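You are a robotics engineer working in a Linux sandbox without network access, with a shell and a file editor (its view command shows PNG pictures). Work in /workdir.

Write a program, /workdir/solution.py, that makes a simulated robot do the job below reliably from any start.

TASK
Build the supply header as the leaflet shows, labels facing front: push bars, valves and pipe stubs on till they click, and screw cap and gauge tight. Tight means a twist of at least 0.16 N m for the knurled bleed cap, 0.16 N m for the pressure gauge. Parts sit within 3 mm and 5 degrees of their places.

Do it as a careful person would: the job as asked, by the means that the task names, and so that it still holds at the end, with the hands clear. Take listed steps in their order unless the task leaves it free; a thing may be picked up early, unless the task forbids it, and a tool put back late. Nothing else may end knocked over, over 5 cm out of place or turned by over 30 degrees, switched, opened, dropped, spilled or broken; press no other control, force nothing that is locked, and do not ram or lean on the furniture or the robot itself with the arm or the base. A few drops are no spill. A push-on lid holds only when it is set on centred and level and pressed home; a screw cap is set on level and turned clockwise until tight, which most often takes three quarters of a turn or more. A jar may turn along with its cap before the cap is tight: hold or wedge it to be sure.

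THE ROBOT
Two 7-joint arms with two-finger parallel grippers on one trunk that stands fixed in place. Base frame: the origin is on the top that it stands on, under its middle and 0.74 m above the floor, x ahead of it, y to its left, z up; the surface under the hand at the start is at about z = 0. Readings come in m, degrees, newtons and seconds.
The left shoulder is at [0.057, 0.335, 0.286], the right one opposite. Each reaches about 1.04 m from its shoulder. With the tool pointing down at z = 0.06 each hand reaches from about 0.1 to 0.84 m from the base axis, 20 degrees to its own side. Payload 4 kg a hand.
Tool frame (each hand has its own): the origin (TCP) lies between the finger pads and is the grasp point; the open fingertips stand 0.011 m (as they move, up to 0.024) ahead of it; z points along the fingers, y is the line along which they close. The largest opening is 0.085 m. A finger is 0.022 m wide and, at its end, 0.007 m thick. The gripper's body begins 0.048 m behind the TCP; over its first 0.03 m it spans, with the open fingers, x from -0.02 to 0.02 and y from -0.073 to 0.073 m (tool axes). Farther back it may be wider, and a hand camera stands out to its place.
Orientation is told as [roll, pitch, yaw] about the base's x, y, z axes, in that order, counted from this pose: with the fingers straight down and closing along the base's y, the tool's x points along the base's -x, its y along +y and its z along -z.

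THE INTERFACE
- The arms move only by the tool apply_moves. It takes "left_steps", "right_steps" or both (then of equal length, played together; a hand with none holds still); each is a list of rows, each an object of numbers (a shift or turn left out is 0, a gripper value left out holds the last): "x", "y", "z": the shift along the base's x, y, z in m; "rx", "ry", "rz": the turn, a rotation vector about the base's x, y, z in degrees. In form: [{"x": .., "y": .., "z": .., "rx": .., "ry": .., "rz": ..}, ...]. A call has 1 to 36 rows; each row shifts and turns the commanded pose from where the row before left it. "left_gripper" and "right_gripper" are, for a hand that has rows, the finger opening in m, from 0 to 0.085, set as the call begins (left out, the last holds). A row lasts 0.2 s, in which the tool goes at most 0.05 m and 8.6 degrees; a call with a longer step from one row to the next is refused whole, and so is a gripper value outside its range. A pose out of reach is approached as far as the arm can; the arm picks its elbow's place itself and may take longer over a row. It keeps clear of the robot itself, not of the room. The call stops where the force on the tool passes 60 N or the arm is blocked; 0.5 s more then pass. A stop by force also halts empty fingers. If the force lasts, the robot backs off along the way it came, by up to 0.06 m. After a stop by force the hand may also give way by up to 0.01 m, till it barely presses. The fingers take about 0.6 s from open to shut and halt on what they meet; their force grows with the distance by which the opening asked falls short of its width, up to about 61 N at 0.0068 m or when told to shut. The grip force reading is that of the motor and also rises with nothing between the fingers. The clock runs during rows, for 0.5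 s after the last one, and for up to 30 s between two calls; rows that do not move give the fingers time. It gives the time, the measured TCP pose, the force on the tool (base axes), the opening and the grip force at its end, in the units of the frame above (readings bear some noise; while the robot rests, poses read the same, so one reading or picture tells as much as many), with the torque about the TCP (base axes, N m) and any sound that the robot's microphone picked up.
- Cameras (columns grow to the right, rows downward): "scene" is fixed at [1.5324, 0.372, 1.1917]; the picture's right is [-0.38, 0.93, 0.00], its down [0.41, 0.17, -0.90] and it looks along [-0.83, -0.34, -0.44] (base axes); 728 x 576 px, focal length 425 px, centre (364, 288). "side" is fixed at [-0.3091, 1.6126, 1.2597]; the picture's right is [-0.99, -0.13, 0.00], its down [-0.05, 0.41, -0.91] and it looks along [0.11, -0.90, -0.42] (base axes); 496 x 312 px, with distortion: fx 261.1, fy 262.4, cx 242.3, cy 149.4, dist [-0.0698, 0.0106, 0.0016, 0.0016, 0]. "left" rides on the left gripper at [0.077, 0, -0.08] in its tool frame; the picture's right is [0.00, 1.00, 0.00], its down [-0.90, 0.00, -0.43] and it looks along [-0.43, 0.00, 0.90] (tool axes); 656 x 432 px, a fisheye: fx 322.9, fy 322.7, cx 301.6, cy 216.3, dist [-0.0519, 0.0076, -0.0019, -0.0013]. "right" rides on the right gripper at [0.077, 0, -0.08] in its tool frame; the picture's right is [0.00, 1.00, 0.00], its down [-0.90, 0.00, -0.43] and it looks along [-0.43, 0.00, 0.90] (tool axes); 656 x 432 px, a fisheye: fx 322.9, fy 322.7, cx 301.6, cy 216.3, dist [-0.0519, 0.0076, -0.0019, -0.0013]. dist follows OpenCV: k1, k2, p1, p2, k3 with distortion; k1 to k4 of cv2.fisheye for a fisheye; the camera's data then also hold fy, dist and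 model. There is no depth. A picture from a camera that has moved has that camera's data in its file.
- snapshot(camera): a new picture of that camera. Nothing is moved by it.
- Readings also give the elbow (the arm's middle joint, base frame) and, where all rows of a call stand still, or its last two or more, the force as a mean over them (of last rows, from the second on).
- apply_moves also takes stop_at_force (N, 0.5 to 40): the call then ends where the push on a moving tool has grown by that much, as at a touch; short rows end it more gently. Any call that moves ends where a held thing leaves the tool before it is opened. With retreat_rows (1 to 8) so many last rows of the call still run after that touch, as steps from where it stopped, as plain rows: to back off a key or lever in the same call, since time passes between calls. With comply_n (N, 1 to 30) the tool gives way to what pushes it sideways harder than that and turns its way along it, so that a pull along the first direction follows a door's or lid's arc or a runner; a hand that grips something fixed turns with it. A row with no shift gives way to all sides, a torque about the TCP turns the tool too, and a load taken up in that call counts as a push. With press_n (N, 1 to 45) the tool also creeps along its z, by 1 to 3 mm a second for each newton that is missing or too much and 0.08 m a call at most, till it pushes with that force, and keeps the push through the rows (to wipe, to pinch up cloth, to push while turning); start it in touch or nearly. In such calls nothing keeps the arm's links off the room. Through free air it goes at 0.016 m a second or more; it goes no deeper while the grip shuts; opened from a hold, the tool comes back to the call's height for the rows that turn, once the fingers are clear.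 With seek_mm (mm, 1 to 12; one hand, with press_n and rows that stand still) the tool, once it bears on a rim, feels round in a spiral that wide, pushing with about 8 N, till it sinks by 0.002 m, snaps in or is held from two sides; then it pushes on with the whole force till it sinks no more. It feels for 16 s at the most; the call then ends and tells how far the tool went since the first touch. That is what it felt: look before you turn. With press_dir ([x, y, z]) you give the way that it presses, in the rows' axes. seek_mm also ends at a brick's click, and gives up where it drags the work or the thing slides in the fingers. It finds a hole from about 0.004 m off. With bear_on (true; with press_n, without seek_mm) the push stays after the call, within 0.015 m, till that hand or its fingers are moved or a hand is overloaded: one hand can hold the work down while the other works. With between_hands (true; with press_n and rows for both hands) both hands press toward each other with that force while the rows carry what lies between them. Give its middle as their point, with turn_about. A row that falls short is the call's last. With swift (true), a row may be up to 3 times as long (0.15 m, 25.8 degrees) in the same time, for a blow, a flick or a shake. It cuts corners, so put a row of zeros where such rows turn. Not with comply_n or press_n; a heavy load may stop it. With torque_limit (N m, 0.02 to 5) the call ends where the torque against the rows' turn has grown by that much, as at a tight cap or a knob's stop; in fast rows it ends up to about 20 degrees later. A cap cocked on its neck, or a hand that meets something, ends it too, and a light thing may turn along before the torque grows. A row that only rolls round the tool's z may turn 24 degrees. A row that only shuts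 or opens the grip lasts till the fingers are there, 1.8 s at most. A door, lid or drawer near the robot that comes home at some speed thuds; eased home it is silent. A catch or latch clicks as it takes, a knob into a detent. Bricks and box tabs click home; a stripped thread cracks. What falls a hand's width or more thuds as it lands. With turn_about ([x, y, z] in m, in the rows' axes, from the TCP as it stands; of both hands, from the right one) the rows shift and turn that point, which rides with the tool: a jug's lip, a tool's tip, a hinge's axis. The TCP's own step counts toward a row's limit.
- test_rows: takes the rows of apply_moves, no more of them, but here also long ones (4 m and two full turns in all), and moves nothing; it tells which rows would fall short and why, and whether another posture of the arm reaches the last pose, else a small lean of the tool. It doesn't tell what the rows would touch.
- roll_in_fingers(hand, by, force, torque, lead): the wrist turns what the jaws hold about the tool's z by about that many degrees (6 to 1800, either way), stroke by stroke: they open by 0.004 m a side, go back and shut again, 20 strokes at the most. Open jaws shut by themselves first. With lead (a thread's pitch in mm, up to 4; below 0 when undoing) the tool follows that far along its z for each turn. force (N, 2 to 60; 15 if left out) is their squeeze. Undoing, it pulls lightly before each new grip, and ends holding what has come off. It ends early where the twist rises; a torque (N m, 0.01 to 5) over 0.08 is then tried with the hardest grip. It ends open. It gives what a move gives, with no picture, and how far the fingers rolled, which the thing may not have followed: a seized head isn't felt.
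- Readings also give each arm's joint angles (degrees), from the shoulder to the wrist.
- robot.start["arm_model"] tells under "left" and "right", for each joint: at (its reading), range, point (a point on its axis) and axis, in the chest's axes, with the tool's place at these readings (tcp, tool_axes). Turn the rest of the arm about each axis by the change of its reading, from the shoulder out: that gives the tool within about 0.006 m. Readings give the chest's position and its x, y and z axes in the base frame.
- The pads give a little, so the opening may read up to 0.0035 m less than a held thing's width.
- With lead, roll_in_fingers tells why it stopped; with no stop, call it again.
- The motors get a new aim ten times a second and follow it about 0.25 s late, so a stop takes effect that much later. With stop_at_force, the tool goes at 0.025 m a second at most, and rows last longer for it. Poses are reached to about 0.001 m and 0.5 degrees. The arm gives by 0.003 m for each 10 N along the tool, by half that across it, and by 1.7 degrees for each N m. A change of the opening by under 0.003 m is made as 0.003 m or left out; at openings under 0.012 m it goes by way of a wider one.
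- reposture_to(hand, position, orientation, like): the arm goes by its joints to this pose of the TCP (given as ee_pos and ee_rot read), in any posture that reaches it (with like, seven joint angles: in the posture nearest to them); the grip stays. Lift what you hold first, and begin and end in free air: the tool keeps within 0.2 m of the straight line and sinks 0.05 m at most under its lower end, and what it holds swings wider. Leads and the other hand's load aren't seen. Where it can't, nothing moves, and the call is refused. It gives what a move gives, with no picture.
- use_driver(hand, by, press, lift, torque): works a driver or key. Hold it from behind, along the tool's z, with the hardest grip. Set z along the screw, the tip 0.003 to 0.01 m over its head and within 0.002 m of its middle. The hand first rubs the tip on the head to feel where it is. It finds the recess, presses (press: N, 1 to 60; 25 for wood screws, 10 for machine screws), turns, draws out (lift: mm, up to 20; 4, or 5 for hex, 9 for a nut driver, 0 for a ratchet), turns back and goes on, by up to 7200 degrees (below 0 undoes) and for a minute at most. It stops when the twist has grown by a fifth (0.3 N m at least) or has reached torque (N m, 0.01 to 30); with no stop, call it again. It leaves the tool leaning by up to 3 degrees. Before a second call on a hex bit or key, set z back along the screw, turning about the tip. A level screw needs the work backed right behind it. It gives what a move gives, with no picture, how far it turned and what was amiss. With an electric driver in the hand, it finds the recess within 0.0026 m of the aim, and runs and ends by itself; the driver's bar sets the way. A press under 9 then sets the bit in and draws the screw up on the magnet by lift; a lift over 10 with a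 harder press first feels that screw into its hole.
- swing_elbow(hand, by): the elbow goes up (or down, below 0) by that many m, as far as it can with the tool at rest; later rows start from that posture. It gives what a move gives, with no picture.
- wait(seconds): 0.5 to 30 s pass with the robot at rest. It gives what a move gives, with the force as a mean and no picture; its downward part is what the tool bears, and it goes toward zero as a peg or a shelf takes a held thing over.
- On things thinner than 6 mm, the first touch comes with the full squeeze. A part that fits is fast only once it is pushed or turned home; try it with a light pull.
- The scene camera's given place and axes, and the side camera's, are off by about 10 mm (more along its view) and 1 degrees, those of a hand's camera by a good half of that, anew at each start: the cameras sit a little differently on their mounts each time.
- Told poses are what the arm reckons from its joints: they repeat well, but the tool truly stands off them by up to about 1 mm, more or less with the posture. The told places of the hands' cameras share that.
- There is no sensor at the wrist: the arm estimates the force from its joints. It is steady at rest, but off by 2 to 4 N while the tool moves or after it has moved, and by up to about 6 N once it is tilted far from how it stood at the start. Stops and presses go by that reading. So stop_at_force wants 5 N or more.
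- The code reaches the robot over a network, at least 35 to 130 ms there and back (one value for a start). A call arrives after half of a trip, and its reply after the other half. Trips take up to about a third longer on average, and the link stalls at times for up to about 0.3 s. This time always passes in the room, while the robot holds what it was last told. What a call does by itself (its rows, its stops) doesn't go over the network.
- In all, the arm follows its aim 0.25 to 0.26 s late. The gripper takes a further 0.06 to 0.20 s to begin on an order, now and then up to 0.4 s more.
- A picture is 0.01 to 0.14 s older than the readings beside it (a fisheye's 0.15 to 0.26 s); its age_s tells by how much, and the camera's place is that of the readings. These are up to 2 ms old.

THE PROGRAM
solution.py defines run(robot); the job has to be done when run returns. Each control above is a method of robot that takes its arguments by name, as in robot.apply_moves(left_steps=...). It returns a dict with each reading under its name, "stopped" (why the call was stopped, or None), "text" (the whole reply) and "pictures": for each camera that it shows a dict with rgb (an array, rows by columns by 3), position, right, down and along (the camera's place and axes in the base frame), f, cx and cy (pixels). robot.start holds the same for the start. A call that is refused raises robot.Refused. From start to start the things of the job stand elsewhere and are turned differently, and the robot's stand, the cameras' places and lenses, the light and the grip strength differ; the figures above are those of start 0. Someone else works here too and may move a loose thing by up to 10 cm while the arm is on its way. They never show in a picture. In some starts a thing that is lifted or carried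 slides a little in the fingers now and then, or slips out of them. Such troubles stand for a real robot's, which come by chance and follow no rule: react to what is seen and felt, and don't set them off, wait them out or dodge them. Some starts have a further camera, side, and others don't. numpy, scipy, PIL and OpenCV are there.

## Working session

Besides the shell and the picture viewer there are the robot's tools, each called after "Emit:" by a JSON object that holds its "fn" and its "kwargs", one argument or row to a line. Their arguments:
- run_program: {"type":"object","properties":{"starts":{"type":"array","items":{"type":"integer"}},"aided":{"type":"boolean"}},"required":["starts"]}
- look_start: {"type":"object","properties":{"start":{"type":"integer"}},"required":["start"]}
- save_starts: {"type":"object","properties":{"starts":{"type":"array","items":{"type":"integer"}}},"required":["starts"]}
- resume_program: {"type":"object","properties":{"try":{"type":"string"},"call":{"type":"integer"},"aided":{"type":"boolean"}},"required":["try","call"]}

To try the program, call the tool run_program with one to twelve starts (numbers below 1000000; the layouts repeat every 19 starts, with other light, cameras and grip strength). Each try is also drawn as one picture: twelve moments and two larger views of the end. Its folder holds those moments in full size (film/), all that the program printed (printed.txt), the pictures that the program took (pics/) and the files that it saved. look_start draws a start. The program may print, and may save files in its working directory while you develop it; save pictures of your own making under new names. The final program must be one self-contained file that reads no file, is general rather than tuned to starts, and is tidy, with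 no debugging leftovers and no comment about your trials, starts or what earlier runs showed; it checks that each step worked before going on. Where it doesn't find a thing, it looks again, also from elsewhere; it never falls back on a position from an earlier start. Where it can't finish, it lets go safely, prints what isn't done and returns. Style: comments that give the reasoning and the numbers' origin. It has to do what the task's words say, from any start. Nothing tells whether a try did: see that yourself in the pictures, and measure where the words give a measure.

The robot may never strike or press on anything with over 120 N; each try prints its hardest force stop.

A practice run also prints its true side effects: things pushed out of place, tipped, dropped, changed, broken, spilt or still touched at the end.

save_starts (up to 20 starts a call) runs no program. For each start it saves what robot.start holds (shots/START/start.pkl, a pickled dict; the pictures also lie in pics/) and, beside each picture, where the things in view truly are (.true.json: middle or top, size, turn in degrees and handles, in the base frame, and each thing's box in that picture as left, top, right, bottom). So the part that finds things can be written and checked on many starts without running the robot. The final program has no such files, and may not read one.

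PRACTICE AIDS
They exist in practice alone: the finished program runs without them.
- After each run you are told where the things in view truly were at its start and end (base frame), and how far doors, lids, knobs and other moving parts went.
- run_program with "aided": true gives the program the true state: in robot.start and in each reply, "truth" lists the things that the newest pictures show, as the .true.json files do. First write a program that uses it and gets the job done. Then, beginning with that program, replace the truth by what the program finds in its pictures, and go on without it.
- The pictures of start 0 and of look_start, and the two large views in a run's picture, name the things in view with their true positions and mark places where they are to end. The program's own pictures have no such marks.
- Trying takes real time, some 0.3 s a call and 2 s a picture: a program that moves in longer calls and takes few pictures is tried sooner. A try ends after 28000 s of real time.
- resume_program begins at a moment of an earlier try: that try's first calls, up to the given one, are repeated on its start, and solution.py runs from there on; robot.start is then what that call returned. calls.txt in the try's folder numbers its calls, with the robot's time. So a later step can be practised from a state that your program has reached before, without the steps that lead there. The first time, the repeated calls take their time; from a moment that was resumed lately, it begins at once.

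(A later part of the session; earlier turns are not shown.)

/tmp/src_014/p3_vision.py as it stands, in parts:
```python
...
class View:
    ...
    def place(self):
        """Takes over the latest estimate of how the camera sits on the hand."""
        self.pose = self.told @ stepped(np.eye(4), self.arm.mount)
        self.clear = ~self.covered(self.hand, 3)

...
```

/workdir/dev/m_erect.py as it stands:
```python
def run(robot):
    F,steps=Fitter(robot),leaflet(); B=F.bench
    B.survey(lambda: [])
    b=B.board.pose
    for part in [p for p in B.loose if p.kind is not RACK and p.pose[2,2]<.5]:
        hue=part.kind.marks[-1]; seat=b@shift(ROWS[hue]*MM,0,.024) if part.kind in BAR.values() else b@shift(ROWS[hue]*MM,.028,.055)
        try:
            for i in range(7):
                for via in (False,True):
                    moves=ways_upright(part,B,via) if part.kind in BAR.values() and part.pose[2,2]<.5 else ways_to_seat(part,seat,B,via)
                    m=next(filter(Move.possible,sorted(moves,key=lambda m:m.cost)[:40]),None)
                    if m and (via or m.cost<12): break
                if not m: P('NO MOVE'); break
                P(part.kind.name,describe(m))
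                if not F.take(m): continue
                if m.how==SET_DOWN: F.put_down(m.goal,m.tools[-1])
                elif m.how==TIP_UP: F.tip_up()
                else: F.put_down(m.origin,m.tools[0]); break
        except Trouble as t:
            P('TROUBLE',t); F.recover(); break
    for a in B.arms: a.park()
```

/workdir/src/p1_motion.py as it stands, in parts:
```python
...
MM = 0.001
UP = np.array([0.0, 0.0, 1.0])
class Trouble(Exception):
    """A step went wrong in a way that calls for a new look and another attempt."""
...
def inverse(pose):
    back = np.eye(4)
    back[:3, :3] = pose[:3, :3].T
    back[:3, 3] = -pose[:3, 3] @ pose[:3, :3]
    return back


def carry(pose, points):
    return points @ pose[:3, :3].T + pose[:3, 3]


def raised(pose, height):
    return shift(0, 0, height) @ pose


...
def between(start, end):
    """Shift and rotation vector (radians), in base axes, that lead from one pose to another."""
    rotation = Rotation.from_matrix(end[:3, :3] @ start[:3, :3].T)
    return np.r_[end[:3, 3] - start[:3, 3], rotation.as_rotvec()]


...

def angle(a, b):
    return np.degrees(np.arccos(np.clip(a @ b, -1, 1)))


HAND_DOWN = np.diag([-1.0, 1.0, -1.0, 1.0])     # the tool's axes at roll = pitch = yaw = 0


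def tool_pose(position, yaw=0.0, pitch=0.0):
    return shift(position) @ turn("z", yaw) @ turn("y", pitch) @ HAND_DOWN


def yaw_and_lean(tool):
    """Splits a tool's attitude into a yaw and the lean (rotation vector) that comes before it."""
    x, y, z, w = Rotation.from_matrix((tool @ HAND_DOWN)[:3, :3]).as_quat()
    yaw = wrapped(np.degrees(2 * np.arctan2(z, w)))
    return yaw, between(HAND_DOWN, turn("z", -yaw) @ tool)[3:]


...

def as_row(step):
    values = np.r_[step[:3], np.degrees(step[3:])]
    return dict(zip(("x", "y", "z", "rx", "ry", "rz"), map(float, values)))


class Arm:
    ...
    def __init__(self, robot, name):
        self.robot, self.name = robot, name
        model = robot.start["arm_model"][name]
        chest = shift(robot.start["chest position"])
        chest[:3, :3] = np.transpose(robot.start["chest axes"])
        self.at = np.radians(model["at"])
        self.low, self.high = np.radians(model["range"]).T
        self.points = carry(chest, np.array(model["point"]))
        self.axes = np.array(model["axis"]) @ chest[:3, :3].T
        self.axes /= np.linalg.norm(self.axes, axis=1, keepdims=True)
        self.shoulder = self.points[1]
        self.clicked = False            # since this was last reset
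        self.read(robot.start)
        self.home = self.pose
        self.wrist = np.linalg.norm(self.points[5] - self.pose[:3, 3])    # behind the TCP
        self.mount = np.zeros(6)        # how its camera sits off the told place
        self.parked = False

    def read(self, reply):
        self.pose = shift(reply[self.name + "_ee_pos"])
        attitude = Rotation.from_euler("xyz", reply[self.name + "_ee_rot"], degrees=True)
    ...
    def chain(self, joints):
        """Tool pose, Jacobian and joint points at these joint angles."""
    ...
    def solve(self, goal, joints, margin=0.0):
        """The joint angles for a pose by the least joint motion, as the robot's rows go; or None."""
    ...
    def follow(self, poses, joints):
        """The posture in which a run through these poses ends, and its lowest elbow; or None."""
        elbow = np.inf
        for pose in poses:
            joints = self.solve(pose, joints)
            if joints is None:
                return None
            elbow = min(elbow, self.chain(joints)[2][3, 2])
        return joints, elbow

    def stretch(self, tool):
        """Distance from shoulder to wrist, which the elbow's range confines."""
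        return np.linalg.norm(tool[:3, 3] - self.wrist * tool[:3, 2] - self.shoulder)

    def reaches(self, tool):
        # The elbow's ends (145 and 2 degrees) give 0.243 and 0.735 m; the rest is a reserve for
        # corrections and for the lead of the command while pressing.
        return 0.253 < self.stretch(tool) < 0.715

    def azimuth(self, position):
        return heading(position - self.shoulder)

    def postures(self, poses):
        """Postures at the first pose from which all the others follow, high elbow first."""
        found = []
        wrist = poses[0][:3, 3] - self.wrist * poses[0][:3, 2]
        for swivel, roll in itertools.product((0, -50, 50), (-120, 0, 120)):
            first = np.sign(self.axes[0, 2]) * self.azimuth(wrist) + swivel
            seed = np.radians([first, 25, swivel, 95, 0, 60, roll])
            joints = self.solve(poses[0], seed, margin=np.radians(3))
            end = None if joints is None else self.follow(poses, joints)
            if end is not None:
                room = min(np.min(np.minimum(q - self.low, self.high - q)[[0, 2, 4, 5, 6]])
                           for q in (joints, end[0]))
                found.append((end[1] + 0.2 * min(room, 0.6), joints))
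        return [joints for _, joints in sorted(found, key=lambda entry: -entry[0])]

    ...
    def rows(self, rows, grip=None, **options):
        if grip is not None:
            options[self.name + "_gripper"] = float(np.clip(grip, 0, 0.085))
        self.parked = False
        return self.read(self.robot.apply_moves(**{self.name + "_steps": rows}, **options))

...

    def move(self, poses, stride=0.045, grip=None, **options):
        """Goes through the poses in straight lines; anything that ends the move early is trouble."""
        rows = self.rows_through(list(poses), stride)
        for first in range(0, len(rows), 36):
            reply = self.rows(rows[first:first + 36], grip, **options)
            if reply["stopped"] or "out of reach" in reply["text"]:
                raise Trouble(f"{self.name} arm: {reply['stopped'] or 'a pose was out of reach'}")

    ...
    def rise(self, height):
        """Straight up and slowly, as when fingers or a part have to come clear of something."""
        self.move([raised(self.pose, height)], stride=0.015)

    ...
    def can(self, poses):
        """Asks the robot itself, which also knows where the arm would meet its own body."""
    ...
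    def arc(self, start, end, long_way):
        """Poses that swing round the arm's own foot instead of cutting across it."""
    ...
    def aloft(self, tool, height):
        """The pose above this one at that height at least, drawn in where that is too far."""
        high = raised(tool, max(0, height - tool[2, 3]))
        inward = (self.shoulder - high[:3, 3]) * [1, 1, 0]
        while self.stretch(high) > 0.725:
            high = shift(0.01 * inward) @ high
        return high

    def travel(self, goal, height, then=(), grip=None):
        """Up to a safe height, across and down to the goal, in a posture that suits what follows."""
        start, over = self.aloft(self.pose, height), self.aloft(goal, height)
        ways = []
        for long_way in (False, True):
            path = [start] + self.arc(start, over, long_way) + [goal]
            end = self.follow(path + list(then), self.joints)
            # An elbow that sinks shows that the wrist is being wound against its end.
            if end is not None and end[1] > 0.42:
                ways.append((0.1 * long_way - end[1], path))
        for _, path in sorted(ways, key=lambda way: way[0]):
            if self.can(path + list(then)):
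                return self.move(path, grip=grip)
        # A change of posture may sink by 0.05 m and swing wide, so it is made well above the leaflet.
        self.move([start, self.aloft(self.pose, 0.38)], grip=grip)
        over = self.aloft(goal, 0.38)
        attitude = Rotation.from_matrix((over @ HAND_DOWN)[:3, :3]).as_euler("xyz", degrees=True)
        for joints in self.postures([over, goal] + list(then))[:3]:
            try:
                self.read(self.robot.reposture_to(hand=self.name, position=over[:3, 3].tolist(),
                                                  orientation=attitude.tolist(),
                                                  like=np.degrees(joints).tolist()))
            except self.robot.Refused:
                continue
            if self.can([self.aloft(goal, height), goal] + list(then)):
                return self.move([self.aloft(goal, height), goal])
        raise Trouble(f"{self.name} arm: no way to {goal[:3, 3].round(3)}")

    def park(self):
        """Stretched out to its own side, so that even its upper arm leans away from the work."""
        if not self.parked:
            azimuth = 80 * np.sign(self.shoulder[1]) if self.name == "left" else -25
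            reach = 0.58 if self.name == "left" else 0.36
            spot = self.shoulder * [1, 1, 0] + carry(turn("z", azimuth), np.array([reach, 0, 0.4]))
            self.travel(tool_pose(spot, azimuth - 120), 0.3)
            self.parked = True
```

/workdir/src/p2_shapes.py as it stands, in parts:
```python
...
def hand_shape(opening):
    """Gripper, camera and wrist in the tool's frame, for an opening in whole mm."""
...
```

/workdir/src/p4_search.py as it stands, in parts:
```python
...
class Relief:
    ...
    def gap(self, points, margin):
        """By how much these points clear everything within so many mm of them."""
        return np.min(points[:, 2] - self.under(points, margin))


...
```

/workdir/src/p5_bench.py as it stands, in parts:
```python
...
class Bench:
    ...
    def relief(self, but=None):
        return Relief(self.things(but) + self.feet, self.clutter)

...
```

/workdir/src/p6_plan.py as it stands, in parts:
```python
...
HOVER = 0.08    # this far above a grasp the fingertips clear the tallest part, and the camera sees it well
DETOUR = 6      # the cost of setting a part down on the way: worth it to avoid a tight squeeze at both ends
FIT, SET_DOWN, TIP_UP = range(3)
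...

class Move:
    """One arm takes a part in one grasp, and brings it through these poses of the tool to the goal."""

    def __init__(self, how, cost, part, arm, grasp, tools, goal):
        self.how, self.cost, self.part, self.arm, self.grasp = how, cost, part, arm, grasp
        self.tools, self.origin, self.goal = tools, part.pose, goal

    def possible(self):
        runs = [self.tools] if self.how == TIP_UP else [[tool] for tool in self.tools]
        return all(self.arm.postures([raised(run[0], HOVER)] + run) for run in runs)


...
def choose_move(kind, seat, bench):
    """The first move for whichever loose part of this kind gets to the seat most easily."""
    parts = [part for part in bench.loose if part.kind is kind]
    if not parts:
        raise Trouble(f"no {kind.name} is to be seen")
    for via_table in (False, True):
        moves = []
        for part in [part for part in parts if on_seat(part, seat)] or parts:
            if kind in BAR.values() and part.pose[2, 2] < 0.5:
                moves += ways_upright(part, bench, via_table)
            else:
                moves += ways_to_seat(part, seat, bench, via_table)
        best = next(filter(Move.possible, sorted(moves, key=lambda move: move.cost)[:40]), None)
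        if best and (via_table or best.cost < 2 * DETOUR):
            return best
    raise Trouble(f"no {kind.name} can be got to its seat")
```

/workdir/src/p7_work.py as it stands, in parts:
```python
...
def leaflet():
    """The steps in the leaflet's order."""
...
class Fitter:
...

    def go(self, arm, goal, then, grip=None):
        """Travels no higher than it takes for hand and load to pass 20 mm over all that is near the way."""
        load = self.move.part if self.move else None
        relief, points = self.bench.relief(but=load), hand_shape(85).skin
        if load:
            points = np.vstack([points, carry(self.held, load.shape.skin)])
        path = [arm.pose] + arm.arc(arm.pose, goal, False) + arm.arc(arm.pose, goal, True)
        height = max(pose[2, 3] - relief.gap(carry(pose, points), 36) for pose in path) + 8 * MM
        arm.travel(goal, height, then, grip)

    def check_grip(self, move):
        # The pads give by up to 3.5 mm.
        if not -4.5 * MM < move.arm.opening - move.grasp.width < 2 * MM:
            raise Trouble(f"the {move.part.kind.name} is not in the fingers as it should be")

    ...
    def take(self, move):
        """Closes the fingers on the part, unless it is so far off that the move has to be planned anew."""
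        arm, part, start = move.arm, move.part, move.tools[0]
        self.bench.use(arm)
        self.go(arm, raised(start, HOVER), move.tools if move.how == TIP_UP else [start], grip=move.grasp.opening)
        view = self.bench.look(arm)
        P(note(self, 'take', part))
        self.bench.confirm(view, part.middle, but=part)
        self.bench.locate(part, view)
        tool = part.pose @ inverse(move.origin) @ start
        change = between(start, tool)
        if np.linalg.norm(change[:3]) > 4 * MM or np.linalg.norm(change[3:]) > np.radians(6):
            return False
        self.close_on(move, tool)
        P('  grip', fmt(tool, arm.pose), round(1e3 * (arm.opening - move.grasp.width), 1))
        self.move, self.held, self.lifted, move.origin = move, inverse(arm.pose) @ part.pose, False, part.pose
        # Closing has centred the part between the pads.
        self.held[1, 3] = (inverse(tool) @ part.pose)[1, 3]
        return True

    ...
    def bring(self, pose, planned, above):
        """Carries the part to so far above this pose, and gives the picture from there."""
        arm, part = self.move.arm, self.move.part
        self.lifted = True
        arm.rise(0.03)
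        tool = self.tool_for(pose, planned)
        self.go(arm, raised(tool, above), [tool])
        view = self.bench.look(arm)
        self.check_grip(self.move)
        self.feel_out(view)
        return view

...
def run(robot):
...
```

```bash
cd /workdir; for s in 114 117 121 124 126 130; do echo == $s; tail -n 16 runs/015_start$s/trace.txt | cut -c1-520; done
```

```text
== 114
54 107.6 reposture_to hand=left position=[0.148, 0.567, 0.38] orientation=[-0.0, 45.0, 14.606] like=[-35.128, 16.137, 12.523, 90.885, 21.196, 111.183, -145.326] -> p[148.0, 567.5, 379.7] r[0.1, 45.0, 14.7] F[-2.7, 1.2, -1.1] T[0.02, -0.32, 0.34] w0.0484 
55 107.6 test_rows lx3[-0.2, -0.0, -353.0, -0.1, -0.0, -0.0] ->  every row is in reach
56 109.8 apply_moves lx8[-0.2, -0.0, -273.0, -0.1, -0.0, -0.0] -> p[147.2, 567.5, 107.2] r[0.1, 45.1, 14.7] F[-1.9, 0.1, -0.9] T[0.26, -0.2, 0.21] w0.0484 left joints allow a turn about the tool's z of: [360.0, -120.0]
57 110.9 wait seconds=0.5 ->  
58 110.9 snapshot camera=left ->  
59 112.2 apply_moves lx3[1.1, 0.2, -41.0, -0.1, -0.0, 0.1] -> p[149.1, 567.6, 65.5] r[-0.6, 45.1, 14.3] F[-2.5, 0.8, -0.3] T[0.07, -0.35, 0.41] w0.0484 left joints allow a turn about the tool's z of: [360.0, -110.0]
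60 114.4 apply_moves lx8[-0.8, 0.2, -39.0, 0.4, 0.0, -0.1] stop_at_force=10 -> p[148.4, 567.4, 26.1] r[0.1, 45.1, 14.7] F[-1.8, -0.2, -0.6] T[0.2, -0.28, 0.35] w0.0484 left joints allow a turn about the tool's z of: [360.0, -110.0]
61 115.5 apply_moves lx1[0.0, 0.0, 0.0, 0.0, 0.0, 0.0] left_gripper=0.0 -> p[148.0, 568.0, 27.3] r[0.1, 45.1, 14.7] F[-2.12, -0.37, 0.18] T[0.28, -0.4, 0.28] w0.0363 left joints allow a turn about the tool's z of: [360.0, -110.0]
62 116.7 apply_moves lx3[0.0, 0.0, 30.0, 0.0, 0.0, 0.0] -> p[147.7, 567.8, 56.7] r[0.1, 45.1, 14.7] F[-2.3, -0.9, -3.9] T[0.25, -0.15, 0.11] w0.0363 left joints allow a turn about the tool's z of: [360.0, -110.0]
63 116.7 test_rows lx8[291.4, 56.4, -29.3, 0.0, 0.0, -74.6] ->  every row is in reach
64 118.1 apply_moves lx16[291.4, 56.4, 0.7, 0.0, 0.0, -74.6] -> p[159.1, 574.8, 160.6] r[0.1, 44.5, 11.0] F[-1.9, 0.2, -1.7] T[0.13, -0.35, 0.26] w0.0 left joints allow a turn about the tool's z of: [360.0, -120.0] | stopped in row 4 (left hand): the held thing left the tool; the commanded pose is now the measured one
65 119.1 wait seconds=0.5 ->  
66 120.1 apply_moves lx1[0.0, 0.0, 0.0, 0.0, 0.0, 0.0] left_gripper=0.012 -> p[159.3, 574.9, 160.5] r[0.1, 44.7, 10.9] F[-1.53, 0.39, -1.54] T[0.11, -0.22, 0.26] w0.0121 left joints allow a turn about the tool's z of: [360.0, -120.0]
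67 121.5 apply_moves lx4[0.0, 0.0, 60.0, 0.0, 0.0, 0.0] -> p[159.7, 574.5, 221.1] r[0.2, 44.5, 10.9] F[-2.7, -0.4, -2.0] T[0.21, -0.33, 0.25] w0.0121 left joints allow a turn about the tool's z of: [360.0, -130.0]
68 121.5 test_rows lx8[3.2, 331.6, 178.9, -11.0, -41.7, -50.7] ->  every row is in reach
69 125.4 apply_moves lx15[3.2, 331.6, 178.9, -11.0, -41.7, -50.7] -> p[161.8, 906.4, 398.8] r[0.1, 0.1, -39.9] F[-2.0, 0.6, -1.6] T[0.02, -0.32, 0.09] w0.0121 left joints allow a turn about the tool's z of: [240.0, -120.0]
== 117
63 reposture_to hand=left position=[0.199, 0.286, 0.38] orientation=[-0.797, -60.298, 52.692] like=[79.762, -0.302, -15.921, 123.758, 29.686, 109.77, 28.003] REFUSED it found no way there; nothing moved
64 reposture_to hand=left position=[0.199, 0.286, 0.38] orientation=[-0.797, -60.298, 52.692] like=[114.423, -1.298, 18.3, 124.701, 29.647, 110.084, 27.408] REFUSED it found no way there; nothing moved
65 104.1 wait seconds=0.5 ->  
66 105.0 apply_moves lx2[0.0, 0.0, 30.0, 0.0, 0.0, 0.0] -> p[209.3, 544.1, 410.3] r[0.0, 29.6, 107.2] F[-1.3, -2.7, -1.5] T[0.41, -0.42, 0.03] w0.036 left joints allow a turn about the tool's z of: [30.0, -320.0]
67 105.0 test_rows lx7[-0.5, 0.7, -381.5, -0.1, -0.0, 0.0] ->  every row is in reach
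68 108.0 apply_moves lx10[-0.5, 0.7, -351.5, -0.1, -0.0, 0.0] -> p[208.4, 545.1, 58.7] r[0.0, 29.8, 107.1] F[0.0, -2.0, -2.1] T[0.26, -0.23, -0.05] w0.036 left joints allow a turn about the tool's z of: [120.0, -360.0]
69 109.0 wait seconds=0.5 ->  
70 109.0 snapshot camera=left ->  
71 110.0 apply_moves lx2[0.4, -0.3, -17.9, 0.2, 0.1, 0.1] -> p[208.9, 544.3, 40.6] r[0.1, 29.9, 107.2] F[1.0, -2.5, -0.9] T[0.36, -0.07, -0.09] w0.036 left joints allow a turn about the tool's z of: [120.0, -360.0]
72 111.7 apply_moves lx3[-0.1, 0.5, -13.9, 0.0, 0.0, 0.0] stop_at_force=7 -> p[208.7, 545.1, 28.8] r[0.0, 29.9, 107.1] F[0.7, -3.4, 2.1] T[0.64, -0.12, -0.03] w0.036 left joints allow a turn about the tool's z of: [110.0, -360.0] | stopped in row 3 (left hand): the force on the tool changed by as much as was asked; the commanded pose now lies on the row's line, as far along as the tool got
73 112.8 apply_moves lx1[0.0, 0.0, 0.0, 0.0, 0.0, 0.0] left_gripper=0.048 -> p[208.7, 545.0, 28.7] r[0.0, 29.9, 107.2] F[0.63, -3.37, 1.63] T[0.65, -0.13, -0.03] w0.048 left joints allow a turn about the tool's z of: [110.0, -360.0]
74 114.6 apply_moves lx6[0.0, 0.0, 80.0, 0.0, 0.0, 0.0] -> p[208.2, 545.8, 109.1] r[-0.1, 29.6, 107.2] F[-1.7, -1.0, 0.2] T[0.3, -0.34, 0.03] w0.048 left joints allow a turn about the tool's z of: [120.0, -360.0]
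75 115.5 apply_moves lx1[0.0, 0.0, 0.0, 0.0, 0.0, 0.0] left_gripper=0.06 -> p[208.1, 545.8, 109.0] r[-0.1, 29.6, 107.2] F[-1.61, -0.86, 0.2] T[0.27, -0.35, 0.02] w0.0601 left joints allow a turn about the tool's z of: [120.0, -360.0]
76 116.8 apply_moves lx4[0.0, 0.0, 60.0, 0.0, 0.0, 0.0] -> p[208.8, 545.7, 168.7] r[-0.1, 29.5, 107.2] F[-0.4, -3.3, -2.0] T[0.26, -0.35, -0.03] w0.0601 left joints allow a turn about the tool's z of: [130.0, -360.0]
77 116.8 test_rows lx18[-51.6, 359.5, 231.3, -8.5, 12.7, 212.8] ->  every row is in reach
78 124.7 apply_moves lx36[-51.6, 359.5, 231.3, -8.5, 12.7, 212.8] -> p[156.9, 905.2, 398.9] r[0.2, 0.2, -39.8] F[0.5, -1.9, 1.1] T[0.28, -0.01, -0.07] w0.0601 left joints allow a turn about the tool's z of: [240.0, -120.0]
== 121
46 57.3 apply_moves lx16[-132.7, 64.1, -9.9, -0.1, -0.1, -104.2] left_gripper=0.085 -> p[197.3, 596.3, 228.2] r[-0.2, 10.0, 112.1] F[0.1, 1.0, 0.0] T[-0.03, 0.03, -0.12] w0.0853 left joints allow a turn about the tool's z of: [30.0, -360.0]
47 58.4 wait seconds=0.5 ->  
48 58.4 snapshot camera=left ->  
49 58.4 test_rows lx7[133.5, -261.5, -25.3, -4.8, 1.0, -61.7] ->  every row is in reach
50 61.6 apply_moves lx12[133.5, -261.5, -25.3, -4.8, 1.0, -61.7] left_gripper=0.085 -> p[331.3, 333.7, 202.6] r[0.4, 15.2, 50.1] F[1.0, 0.1, -0.2] T[-0.05, 0.33, 0.05] w0.0853 left joints allow a turn about the tool's z of: [30.0, -360.0]
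51 62.7 wait seconds=0.5 ->  
52 62.7 snapshot camera=left ->  
53 62.7 test_rows lx20[-170.3, 572.3, 197.2, -0.3, 4.6, 269.7] ->  every row is in reach
54 101.5 apply_moves lx36[-112.3, 531.7, 188.9, 0.7, 5.3, 247.3] -> p[220.0, 866.3, 393.6] r[-0.2, 1.3, -62.9] F[1.7, 1.2, -2.1] T[-0.32, 0.26, -0.1] w0.0853 left joints allow a turn about the tool's z of: [210.0, -150.0]
55 103.3 apply_moves lx4[-58.0, 40.6, 8.3, -1.0, -0.7, 22.5] -> p[161.8, 906.8, 401.1] r[-0.3, -0.1, -40.4] F[0.4, -0.3, -1.3] T[0.04, 0.01, -0.01] w0.0853 left joints allow a turn about the tool's z of: [230.0, -120.0]
56 104.9 apply_moves rx2[0.0, 0.0, 0.0, 0.0, 0.0, 0.0] right_gripper=0.048 -> p[390.2, -485.6, 400.8] r[0.1, 0.0, -144.8] F[0.62, 0.06, 0.99] T[0.08, 0.16, 0.1] w0.0485 right joints allow a turn about the tool's z of: [290.0, -110.0]
57 reposture_to hand=right position=[0.13, 0.416, 0.38] orientation=[-0.0, -30.0, 113.373] like=[83.373, 48.562, 24.86, 27.192, -38.629, 83.166, -140.095] REFUSED it found no way there; nothing moved
58 reposture_to hand=right position=[0.13, 0.416, 0.38] orientation=[-0.0, -30.0, 113.373] like=[77.969, 48.355, 1.464, 26.428, -18.481, 80.648, -144.841] REFUSED it found no way there; nothing moved
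59 reposture_to hand=right position=[0.13, 0.416, 0.38] orientation=[-0.0, -30.0, 113.373] like=[85.982, 49.431, 37.076, 27.34, -49.189, 85.272, -138.068] REFUSED it found no way there; nothing moved
60 104.9 test_rows rx3[0.3, 0.2, -0.8, 0.1, 0.1, -0.2] ->  every row is in reach
61 106.6 apply_moves rx3[0.3, 0.2, -0.8, 0.1, 0.1, -0.2] -> p[390.1, -485.7, 399.8] r[0.1, 0.0, -144.8] F[0.4, -0.5, 0.8] T[0.14, 0.1, 0.12] w0.048 right joints allow a turn about the tool's z of: [290.0, -110.0]
== 124
40 60.9 wait seconds=0.5 ->  
41 60.9 snapshot camera=left ->  
42 60.9 test_rows lx5[-54.1, 190.0, -5.5, 1.1, 4.9, 32.8] ->  every row is in reach
43 63.5 apply_moves lx8[-54.1, 190.0, -5.5, 1.1, 4.9, 32.8] left_gripper=0.085 -> p[318.5, 355.2, 237.5] r[0.1, 10.0, -175.2] F[0.8, -1.1, -1.1] T[0.16, 0.17, -0.09] w0.0853 left joints allow a turn about the tool's z of: [270.0, -170.0]
44 64.7 wait seconds=0.5 ->  
45 64.7 snapshot camera=left ->  
46 64.7 test_rows lx17[9.9, 27.2, -9.8, -0.0, 0.0, 234.1] ->  every row is in reach
47 72.0 apply_moves lx32[9.9, 27.2, -9.8, -0.0, 0.0, 234.1] left_gripper=0.085 -> p[328.8, 381.7, 229.0] r[0.1, 9.6, 59.1] F[0.3, -1.4, 2.1] T[0.32, 0.09, -0.05] w0.0853 left joints allow a turn about the tool's z of: [360.0, -40.0]
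48 73.1 wait seconds=0.5 ->  
49 73.1 snapshot camera=left ->  
50 73.1 test_rows lx6[-6.2, -280.5, -26.3, -3.0, 4.2, -47.7] ->  every row is in reach
51 76.2 apply_moves lx10[-6.2, -280.5, -26.3, -3.0, 4.2, -47.7] left_gripper=0.085 -> p[321.8, 101.6, 202.6] r[0.0, 15.3, 10.9] F[1.4, -2.2, -1.3] T[0.43, 0.3, -0.23] w0.0853 left joints allow a turn about the tool's z of: [360.0, -20.0]
52 77.3 wait seconds=0.5 ->  
53 77.3 snapshot camera=left ->  
54 109.6 apply_moves lx5[0.0, 0.0, 177.1, 0.0, 0.0, 0.0] left_gripper=0.027 -> p[322.0, 103.4, 356.8] r[-0.1, 15.1, 11.0] F[3.0, -1.3, -0.6] T[0.22, 0.43, -0.14] w0.0269 left hand out of reach, approached as far as the arm can: row 5 (row 5: joint 6, 7 at its end (1 is at the shoulder); short by 0.024 m and 0.0 degrees) | left joints allow a turn about the tool's z of: [360.0, 0.0]
55 110.7 apply_moves lx2[0.0, 0.0, 23.2, 0.0, 0.0, 0.0] -> p[321.4, 104.2, 358.2] r[-0.2, 15.2, 11.0] F[0.3, -1.7, -1.9] T[0.31, 0.09, -0.17] w0.0269 left hand out of reach, approached as far as the arm can: row 2 (row 2: joint 6, 7 at its end (1 is at the shoulder); short by 0.021 m and 0.0 degrees) | left joints allow a turn about the tool's z of: [360.0, 0.0]
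== 126
108 200.0 apply_moves lx2[1.6, 2.0, -38.6, 0.1, 0.1, -0.6] -> p[311.9, 362.7, 85.2] r[0.1, -45.2, -90.1] F[-0.5, 0.0, 1.9] T[0.17, -0.09, 0.04] w0.048 left joints allow a turn about the tool's z of: [320.0, -210.0]
109 202.3 apply_moves lx9[-0.6, -0.3, -40.3, 0.2, 0.1, -0.1] stop_at_force=10 -> p[311.4, 363.2, 45.1] r[-0.1, -44.9, -90.3] F[-0.4, 0.4, 2.7] T[0.23, -0.04, 0.12] w0.048 left joints allow a turn about the tool's z of: [310.0, -210.0]
110 204.0 apply_moves lx1[0.0, 0.0, 0.0, 0.0, 0.0, 0.0] left_gripper=0.0 -> p[311.1, 363.1, 45.2] r[-0.1, -44.9, -90.3] F[-0.74, 0.29, 2.29] T[0.05, -0.09, 0.19] w0.0365 left joints allow a turn about the tool's z of: [310.0, -210.0]
111 205.0 apply_moves lx2[0.0, 0.0, 30.0, 0.0, 0.0, 0.0] -> p[310.7, 362.8, 75.7] r[0.0, -44.7, -90.3] F[0.1, -1.2, -0.1] T[0.18, -0.11, 0.05] w0.0365 left joints allow a turn about the tool's z of: [310.0, -210.0]
112 208.1 apply_moves lx8[0.0, 0.0, 304.3, 0.0, 0.0, 0.0] -> p[311.5, 363.1, 378.3] r[-0.1, -44.8, -90.3] F[0.4, 1.8, 0.1] T[-0.16, 0.08, 0.03] w0.0365 left joints allow a turn about the tool's z of: [210.0, -140.0]
113 212.8 reposture_to hand=left position=[0.219, 0.272, 0.38] orientation=[-0.384, 45.1, 51.799] like=[-32.663, 3.057, -11.444, 107.018, -22.263, 109.058, 149.23] -> p[271.1, 310.1, 380.2] r[-0.2, -0.5, 162.5] F[-0.8, -0.1, 0.1] T[0.13, 0.05, -0.03] w0.0 heard: thud, thud | stopped (left hand): the held thing left the tool; the commanded pose is now the measured one
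114 212.8 test_rows lx3[-51.7, -37.9, -315.3, -50.7, -15.9, -103.9] ->  every row is in reach
115 217.6 apply_moves lx15[-51.7, -37.9, -285.3, -50.7, -15.9, -103.9] -> p[218.9, 272.9, 95.6] r[-0.6, 45.0, 51.5] F[-0.6, 1.0, 0.6] T[-0.07, -0.18, 0.28] w0.0 left joints allow a turn about the tool's z of: [140.0, -360.0]
116 218.7 wait seconds=0.5 ->  
117 218.7 snapshot camera=left ->  
118 219.9 wait seconds=0.5 ->  
119 221.0 apply_moves lx1[0.0, 0.0, 0.0, 0.0, 0.0, 0.0] left_gripper=0.012 -> p[218.4, 272.6, 95.4] r[-0.5, 45.0, 51.6] F[-0.41, 0.81, 0.38] T[-0.04, -0.13, 0.04] w0.0122 left joints allow a turn about the tool's z of: [140.0, -360.0]
120 222.4 apply_moves lx4[0.0, 0.0, 60.0, 0.0, 0.0, 0.0] -> p[218.2, 272.6, 155.7] r[-0.5, 44.9, 51.5] F[-0.4, -0.1, 2.9] T[0.29, -0.04, -0.04] w0.0122 left joints allow a turn about the tool's z of: [160.0, -360.0]
121 222.4 test_rows lx22[-57.2, 634.0, 244.3, -1.5, 13.7, 268.3] ->  every row is in reach
122 230.3 apply_moves lx36[93.6, 492.6, 224.3, 6.4, 17.2, 214.6] -> p[311.2, 765.0, 379.5] r[0.0, 9.0, -93.5] F[-0.8, 1.7, -0.7] T[-0.12, -0.04, -0.1] w0.0122 left joints allow a turn about the tool's z of: [220.0, -160.0]
123 232.8 apply_moves lx9[-150.8, 141.4, 20.0, -8.0, -3.5, 53.7] -> p[160.4, 905.7, 399.2] r[-0.3, 0.4, -39.8] F[-0.5, 0.2, 0.8] T[0.08, -0.03, -0.08] w0.0122 left joints allow a turn about the tool's z of: [240.0, -120.0]
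== 130
57 110.2 snapshot camera=left ->  
58 111.6 apply_moves lx3[0.3, 0.1, -40.9, 0.1, -0.2, 0.4] -> p[341.8, 517.8, 64.8] r[0.2, -0.1, 9.0] F[0.6, -0.1, 0.9] T[-0.05, 0.15, 0.04] w0.0485 left joints allow a turn about the tool's z of: [360.0, -20.0]
59 113.8 apply_moves lx8[-0.1, -0.0, -39.2, -0.2, 0.1, -0.2] stop_at_force=10 -> p[341.9, 517.8, 26.4] r[-0.2, 0.2, 8.4] F[-1.2, 0.1, 1.4] T[-0.03, -0.09, 0.06] w0.0485 left joints allow a turn about the tool's z of: [360.0, -10.0]
60 115.4 apply_moves lx1[0.0, 0.0, 0.0, 0.0, 0.0, 0.0] left_gripper=0.0 -> p[341.9, 518.0, 26.7] r[-0.1, 0.2, 8.5] F[-1.27, 0.45, 1.64] T[0.0, -0.07, 0.07] w0.036 left joints allow a turn about the tool's z of: [360.0, -10.0]
61 116.4 apply_moves lx2[0.0, 0.0, 30.0, 0.0, 0.0, 0.0] -> p[341.7, 517.9, 56.4] r[-0.2, 0.2, 8.5] F[-1.6, 0.4, -2.3] T[-0.2, -0.21, -0.03] w0.036 left joints allow a turn about the tool's z of: [360.0, -20.0]
62 116.4 test_rows lx12[-12.1, 22.5, -29.6, 0.0, -0.1, -128.8] ->  every row is in reach
63 121.4 apply_moves lx20[-12.1, 22.5, 0.4, 0.0, -0.1, -128.8] -> p[329.9, 540.0, 56.7] r[-0.2, 0.0, -120.1] F[0.9, 0.0, -1.3] T[-0.18, 0.17, 0.03] w0.036 left joints allow a turn about the tool's z of: [270.0, -150.0]
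64 122.6 wait seconds=0.5 ->  
65 122.6 snapshot camera=left ->  
66 124.6 apply_moves lx2[-0.3, 0.1, -18.1, 0.1, -0.2, -0.3] -> p[330.2, 540.6, 38.1] r[0.1, 0.3, -120.3] F[0.0, 0.3, 0.4] T[-0.06, 0.05, 0.01] w0.036 left joints allow a turn about the tool's z of: [270.0, -150.0]
67 125.8 apply_moves lx3[-0.6, -0.2, -13.3, 0.0, 0.0, 0.0] stop_at_force=7 -> p[329.3, 540.6, 26.7] r[0.1, 0.3, -120.3] F[-0.6, -0.8, 4.5] T[0.0, 0.03, 0.0] w0.036 left joints allow a turn about the tool's z of: [270.0, -150.0]
68 127.2 apply_moves lx1[0.0, 0.0, 0.0, 0.0, 0.0, 0.0] left_gripper=0.048 -> p[329.3, 540.6, 26.7] r[0.1, 0.3, -120.3] F[-0.22, -0.22, 1.51] T[0.03, -0.01, -0.01] w0.048 left joints allow a turn about the tool's z of: [270.0, -150.0]
69 129.8 apply_moves lx6[0.0, 0.0, 80.0, 0.0, 0.0, 0.0] -> p[329.5, 540.2, 105.4] r[0.1, 0.3, -120.3] F[-1.5, -0.7, -1.1] T[-0.03, -0.27, -0.08] w0.048 left joints allow a turn about the tool's z of: [280.0, -150.0]
70 137.2 apply_moves lx7[0.0, 0.0, 274.6, 0.0, 0.0, 0.0] left_gripper=0.048 -> p[329.0, 540.2, 379.4] r[0.1, 0.5, -120.3] F[-1.6, -0.3, -0.2] T[0.03, -0.18, -0.04] w0.048 left joints allow a turn about the tool's z of: [260.0, -150.0]
71 137.2 test_rows lx8[-169.5, 366.5, 20.6, -0.5, 0.0, 80.3] ->  every row is in reach
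72 141.3 apply_moves lx14[-169.5, 366.5, 20.6, -0.5, 0.0, 80.3] -> p[159.1, 906.6, 400.1] r[-0.3, -0.2, -39.9] F[0.9, -0.2, -1.3] T[-0.06, 0.1, 0.03] w0.048 left joints allow a turn about the tool's z of: [240.0, -110.0]
```

```bash
cd /workdir; grep -l "left the tool" runs/*/trace.txt; grep -h "left the tool" runs/01[34]*/trace.txt | cut -c1-330; ls runs/015_start114 runs/015_start114/film
```

```text
runs/015_start114/trace.txt
runs/015_start126/trace.txt
runs/015_start114:
calls.txt
film
film.png
log.txt
pics
printed.txt
rec.pkl
solution.py
trace.txt

runs/015_start114/film:
00_0s.png
01_6s.png
02_18s.png
03_25s.png
04_36s.png
05_44s.png
06_58s.png
07_63s.png
08_95s.png
09_108s.png
10_121s.png
11_125s.png
```

```bash
cd /workdir; for d in runs/013_* runs/014_*; do echo $d $(grep -c "gripper=0.0 " $d/trace.txt) $(tail -n 2 $d/log.txt | tr '\n' ' ' | cut -c1-200); done; grep -n "gripper=0.0 " runs/013_start114/trace.txt | cut -c1-200 | head; cat runs/015_start114/printed.txt | head
```

```text
runs/013_start114 0 62.7 12 62.7 real 208
runs/013_start115 0 63.0 12 63.0 real 200
runs/013_start116 0 60.0 12 60.0 real 186
runs/013_start117 0 59.7 12 59.7 real 188
runs/013_start118 0 65.1 12 65.1 real 213
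runs/013_start119 0 60.1 12 60.1 real 194
runs/013_start120 0 69.4 12 69.4 real 223
runs/013_start121 0 62.5 12 62.5 real 195
runs/013_start122 0 76.5 12 76.5 real 229
runs/013_start123 0 59.1 12 59.1 real 186
runs/013_start124 0 77.6 12 77.6 real 224
runs/013_start125 0 0.0 board None 0.0 real 1
runs/014_start116 1 390.8 TROUBLE no red bar can be got to its seat 426.2 real 1552
runs/014_start118 17 1185.8 inspect 0.62 0.87 (0.1 -0.0 -2.1|0.0 0.0 -0.0) true(0.1 1.4 0.1|yaw 0.0 tilt 1/0) 1191.9 real 4517
runs/014_start120 2 523.9 TROUBLE no red bar is to be seen 559.1 real 2144
```

View /workdir/runs/015_start114/film.png

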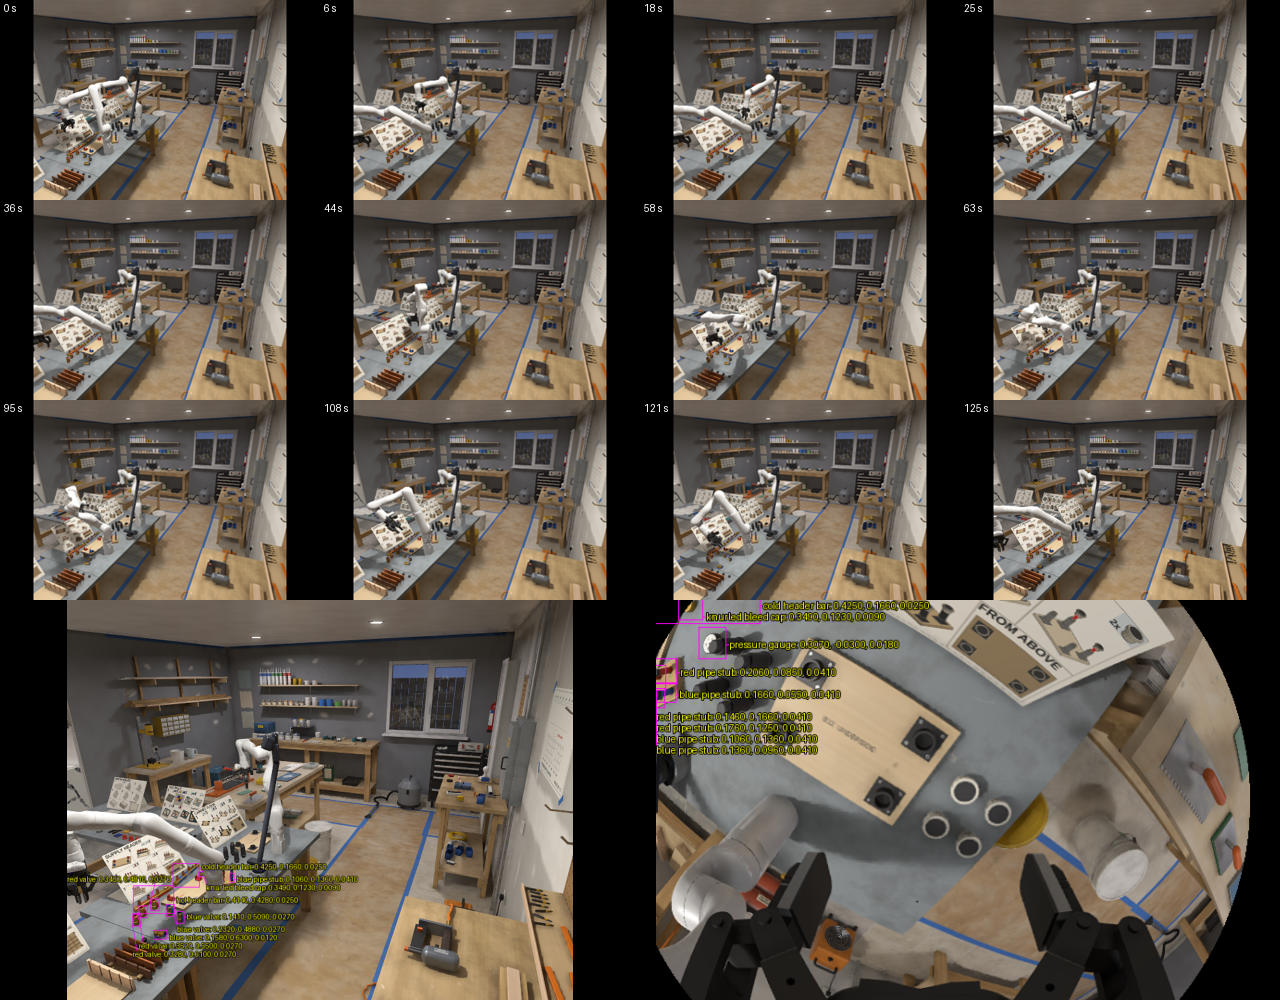

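```bash
cd /workdir; cp -r src /tmp/src_015; python3 - <<'E'
import re
def sub(f,a,b):
    s=open(f).read(); assert s.count(a)==1,(f,a,s.count(a)); open(f,'w').write(s.replace(a,b))
f='src/p1_motion.py'
sub(f,'''        self.parked = False

    def read(''','''        self.parked = False
        self.barred = []                # poses to which it has found no way

    def read(''')
sub(f,'''        """The posture in which a run through these poses ends, and its lowest elbow; or None."""
        elbow = np.inf
        for pose in poses:
            joints = self.solve(pose, joints)
            if joints is None:
                return None
            elbow = min(elbow, self.chain(joints)[2][3, 2])
        return joints, elbow

    def stretch(self, tool):
        """Distance from shoulder to wrist, which the elbow's range confines."""
        return np.linalg.norm(tool[:3, 3] - self.wrist * tool[:3, 2] - self.shoulder)

    def reaches(self, tool):
        # The elbow's ends (145 and 2 degrees) give 0.243 and 0.735 m; the rest is a reserve for
        # corrections and for the lead of the command while pressing.
        return 0.253 < self.stretch(tool) < 0.715
''','''        """The posture in which a run through these poses ends, and its worst swivel; or None.

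        The swivel is the angle by which the elbow has swung down from its highest place. It grows
        when the wrist is wound against one of its ends.
        """
        swivel = 0
        for pose in poses:
            joints = self.solve(pose, joints)
            if joints is None:
                return None
            elbow, wrist = self.chain(joints)[2][[3, 5]] - self.shoulder
            swivel = max(swivel, angle(np.cross(wrist, elbow), np.cross(wrist, UP)))
        return joints, swivel

    def wrist_at(self, tool):
        return tool[:3, 3] - self.wrist * tool[:3, 2]

    def stretch(self, tool):
        """Distance from shoulder to wrist, which the elbow's range confines."""
        return np.linalg.norm(self.wrist_at(tool) - self.shoulder)

    def reaches(self, tool):
        # The elbow's ends (145 and 2 degrees) give 0.243 and 0.735 m; the rest is a reserve for
        # corrections and for the lead of the command while pressing.
        return 0.253 < self.stretch(tool) < 0.715 and not any(close(tool, pose, 60, 35) for pose in self.barred)
''')
sub(f,'''        found = []
        wrist = poses[0][:3, 3] - self.wrist * poses[0][:3, 2]
        for swivel, roll in itertools.product((0, -50, 50), (-120, 0, 120)):
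            first = np.sign(self.axes[0, 2]) * self.azimuth(wrist) + swivel
            seed = np.radians([first, 25, swivel, 95, 0, 60, roll])
            joints = self.solve(poses[0], seed, margin=np.radians(3))
            end = None if joints is None else self.follow(poses, joints)
            if end is not None:
                room = min(np.min(np.minimum(q - self.low, self.high - q)[[0, 2, 4, 5, 6]])
                           for q in (joints, end[0]))
                found.append((end[1] + 0.2 * min(room, 0.6), joints))
''','''        found, facing = [], np.sign(self.axes[0, 2]) * self.azimuth(self.wrist_at(poses[0]))
        for twist, roll in itertools.product((0, -50, 50), (-120, 0, 120)):
            joints = self.solve(poses[0], np.radians([facing + twist, 25, twist, 95, 0, 60, roll]), margin=np.radians(3))
            end = None if joints is None else self.follow(poses, joints)
            if end is not None and end[1] < SWIVEL:
                room = min(np.min(np.minimum(q - self.low, self.high - q)[[0, 2, 4, 5, 6]])
                           for q in (joints, end[0]))
                found.append((np.cos(np.radians(end[1])) + min(room, 0.5), joints))
''')
sub(f,'''def angle(a, b):
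    return np.degrees(np.arccos(np.clip(a @ b, -1, 1)))
''','''def angle(a, b):
    return np.degrees(np.arccos(np.clip(a @ b / np.sqrt((a @ a) * (b @ b)), -1, 1)))


def close(a, b, millimetres, degrees):
    step = between(a, b)
    return np.linalg.norm(step[:3]) < millimetres * MM and np.linalg.norm(step[3:]) < np.radians(degrees)
''')
sub(f,'''def as_row(step):''','''SWIVEL = 65     # up to this angle the elbow stays above the shoulder, and so above the leaflet


def as_row(step):''')
s=open(f).read()
a=s.index('    def travel(self'); b=s.index('    def park(self')
s=s[:a]+'''    def overhead(self, tool):
        """Upright under the wrist, and so high that a change of posture, which may sink by 0.05 m, clears the leaflet."""
        return self.aloft(tool_pose(self.wrist_at(tool) * [1, 1, 0], yaw_and_lean(tool)[0]), 0.38)

    def travel(self, goal, height, then=(), grip=None):
        """Up to a safe height, across and down to the goal, in a posture that suits what follows."""
        start, landing, ways = self.aloft(self.pose, height), [self.aloft(goal, height), goal], []
        for long_way in (False, True):
            path = [start] + self.arc(start, landing[0], long_way) + [goal]
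            end = self.follow(path + list(then), self.joints)
            if end is not None and end[1] < SWIVEL:
                ways.append((end[1] + 25 * long_way, path))
        for _, path in sorted(ways, key=lambda way: way[0]):
            if self.can(path + list(then)):
                return self.move(path, grip=grip)
        # With a joint at its end the rise may fall a little short, which the change of posture makes good.
        self.move([start, self.overhead(self.pose)], grip=grip, exact=False)
        over = self.overhead(goal)
        for joints in self.postures([over] + landing + list(then))[:3]:
            try:
                reply = self.read(self.robot.reposture_to(hand=self.name, position=over[:3, 3].tolist(),
                                                          orientation=[0, 0, float(yaw_and_lean(over)[0])],
                                                          like=np.degrees(joints).tolist()))
            except self.robot.Refused:
                continue
            if reply["stopped"]:
                raise Trouble(f"{self.name} arm: {reply['stopped']}")
            if self.can(landing + list(then)):
                return self.move(landing)
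        self.barred.append(goal)
        raise Trouble(f"{self.name} arm: no way to {goal[:3, 3].round(3)}")

'''+s[b:]
open(f,'w').write(s)
sub(f,'''    def move(self, poses, stride=0.045, grip=None, **options):''','''    def move(self, poses, stride=0.045, grip=None, exact=True):''')
sub(f,'''            reply = self.rows(rows[first:first + 36], grip, **options)
            if reply["stopped"] or "out of reach" in reply["text"]:''','''            reply = self.rows(rows[first:first + 36], grip)
            if reply["stopped"] or (exact and "out of reach" in reply["text"]):''')

f='src/p6_plan.py'
sub(f,'''    def possible(self):
        runs = [self.tools] if self.how == TIP_UP else [[tool] for tool in self.tools]
        return all(self.arm.postures([raised(run[0], HOVER)] + run) for run in runs)
''','''    def possible(self, bench):
        """Looks for a path that the arm can go in one posture, as changing it would swing the load high and fast."""
        arm, start, end, paths = self.arm, self.tools[0], self.tools[-1], [self.tools]
        if self.how != TIP_UP:
            load = carry(inverse(start) @ self.origin, self.part.shape.skin)
            height = safe_height(arm, raised(start, LIFT), raised(end, LIFT), bench.relief(but=self.part), load)
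            ends = [arm.aloft(raised(tool, LIFT), height) for tool in (start, end)]
            paths = [[start, ends[0]] + arm.arc(*ends, long_way) + [end] for long_way in (False, True)]
        self.path = next((path for path in paths if arm.postures([raised(start, HOVER)] + path)), None)
        return self.path is not None
''')
sub(f,'''        self.tools, self.origin, self.goal = tools, part.pose, goal
''','''        self.tools, self.origin, self.goal, self.path = tools, part.pose, goal, None
''')
sub(f,'''class Move:''','''def safe_height(arm, start, end, relief, load=np.zeros((0, 3))):
    """No higher than it takes for hand and load to pass 20 mm over all that is within 36 mm of the way."""
    points = np.vstack([hand_shape(85).skin, load])
    path = [start] + arm.arc(start, end, False) + arm.arc(start, end, True)
    return max(pose[2, 3] - relief.gap(carry(pose, points), 36) for pose in path) + 8 * MM


class Move:''')
sub(f,'''DETOUR = 6 ''','''LIFT = 0.03     # a part is then out of the rack's holes or the clips
DETOUR = 6 ''')
sub(f,'''        best = next(filter(Move.possible, sorted(moves, key=lambda move: move.cost)[:40]), None)
''','''        best = next((move for move in sorted(moves, key=lambda move: move.cost)[:40] if move.possible(bench)), None)
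''')
f='src/p7_work.py'
s=open(f).read()
a=s.index('    def go(self'); b=s.index('    def check_grip')
s=s[:a]+'''    def go(self, arm, goal, then, grip=None):
        part = self.move.part if self.move else None
        load = [carry(self.held, part.shape.skin)] if part else []
        arm.travel(goal, safe_height(arm, arm.pose, goal, self.bench.relief(but=part), *load), then, grip)

'''+s[b:]
open(f,'w').write(s)
sub(f,'''move.tools if move.how == TIP_UP else [start], grip''','''move.path, grip''')
sub(f,'''        change = between(start, tool)
        if np.linalg.norm(change[:3]) > 4 * MM or np.linalg.norm(change[3:]) > np.radians(6):
''','''        if not close(start, tool, 4, 6):
''')
sub(f,'arm.rise(0.03)','arm.rise(LIFT)')
sub('dev/m_erect.py','''next(filter(Move.possible,sorted(moves,key=lambda m:m.cost)[:40]),None)''','''next((m for m in sorted(moves,key=lambda m:m.cost)[:40] if m.possible(B)),None)''')
E
cat /tmp/t8.py; ls runs/*/found.pkl
```

```text
exec(open('/workdir/dev/lib.py').read())
import os
for f in sys.argv[1:]:
    L=[]
    def P(*a): L.append(a)
    V,arms,T,rec=loadrec(f) if int(f[5:8])>11 else (*loadsurvey(int(f[-3:])),0); t0=time.time(); V=V[:12]
    balance(V)
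    board=search(Cloud(V,(0.05,-0.5,0),(0.55,0.9,0.05),0.006),V,[BOARD],[])[0]
    calibrate([board],V,(12,8,4,2,2)); y=board.pose[1,3]; t1=time.time()
    c=Cloud(V,(0.03,y-.5,0),(0.55,y+.5,0.08),0.0035); t2=time.time()
    known=[board]
    for k in ([RACK],list(BAR.values()),list(VALVE.values())*3,[GAUGE],list(STUB.values())*3,[CAP]):
        known+=search(c,V,k,known)
    t3=time.time()
    m0=[a.mount.copy() for a in arms.values()]; calibrate(known,V,(3,2)); t4=time.time()
    H=carve(V,known); t5=time.time()
    r=compare(known,T); bad=[x for x in r if isinstance(x,str) or x[1]>2 or abs(x[2])>3 or abs(x[3])>3]
    acc=[(a[1],*a[3]) for a in L]; low={}
    for n,x,y in acc: n=n.split()[-1]; low.setdefault(n,[]).append((x,y))
    print(f[-3:],'t',np.diff([t0,t1,t2,t3,t4,t5]).round().astype(int),[x if isinstance(x,str) else tuple(map(str,x)) for x in bad],' '.join(f'{n}{len(v)}:{np.min(v,0)[0]}/{np.min(v,0)[1]}' for n,v in low.items()),flush=True)
    pickle.dump(dict(parts=[(p.kind.name,p.pose) for p in known],mount={k:a.mount for k,a in arms.items()},grey={k:a.grey for k,a in arms.items()},H=H),open(f+'/found.pkl','wb'))
runs/011_start101/found.pkl
runs/013_start114/found.pkl
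runs/013_start115/found.pkl
runs/013_start116/found.pkl
runs/013_start117/found.pkl
runs/013_start118/found.pkl
runs/013_start119/found.pkl
runs/013_start120/found.pkl
runs/013_start121/found.pkl
runs/013_start122/found.pkl
runs/013_start123/found.pkl
runs/013_start124/found.pkl
runs/014_start118/found.pkl
```

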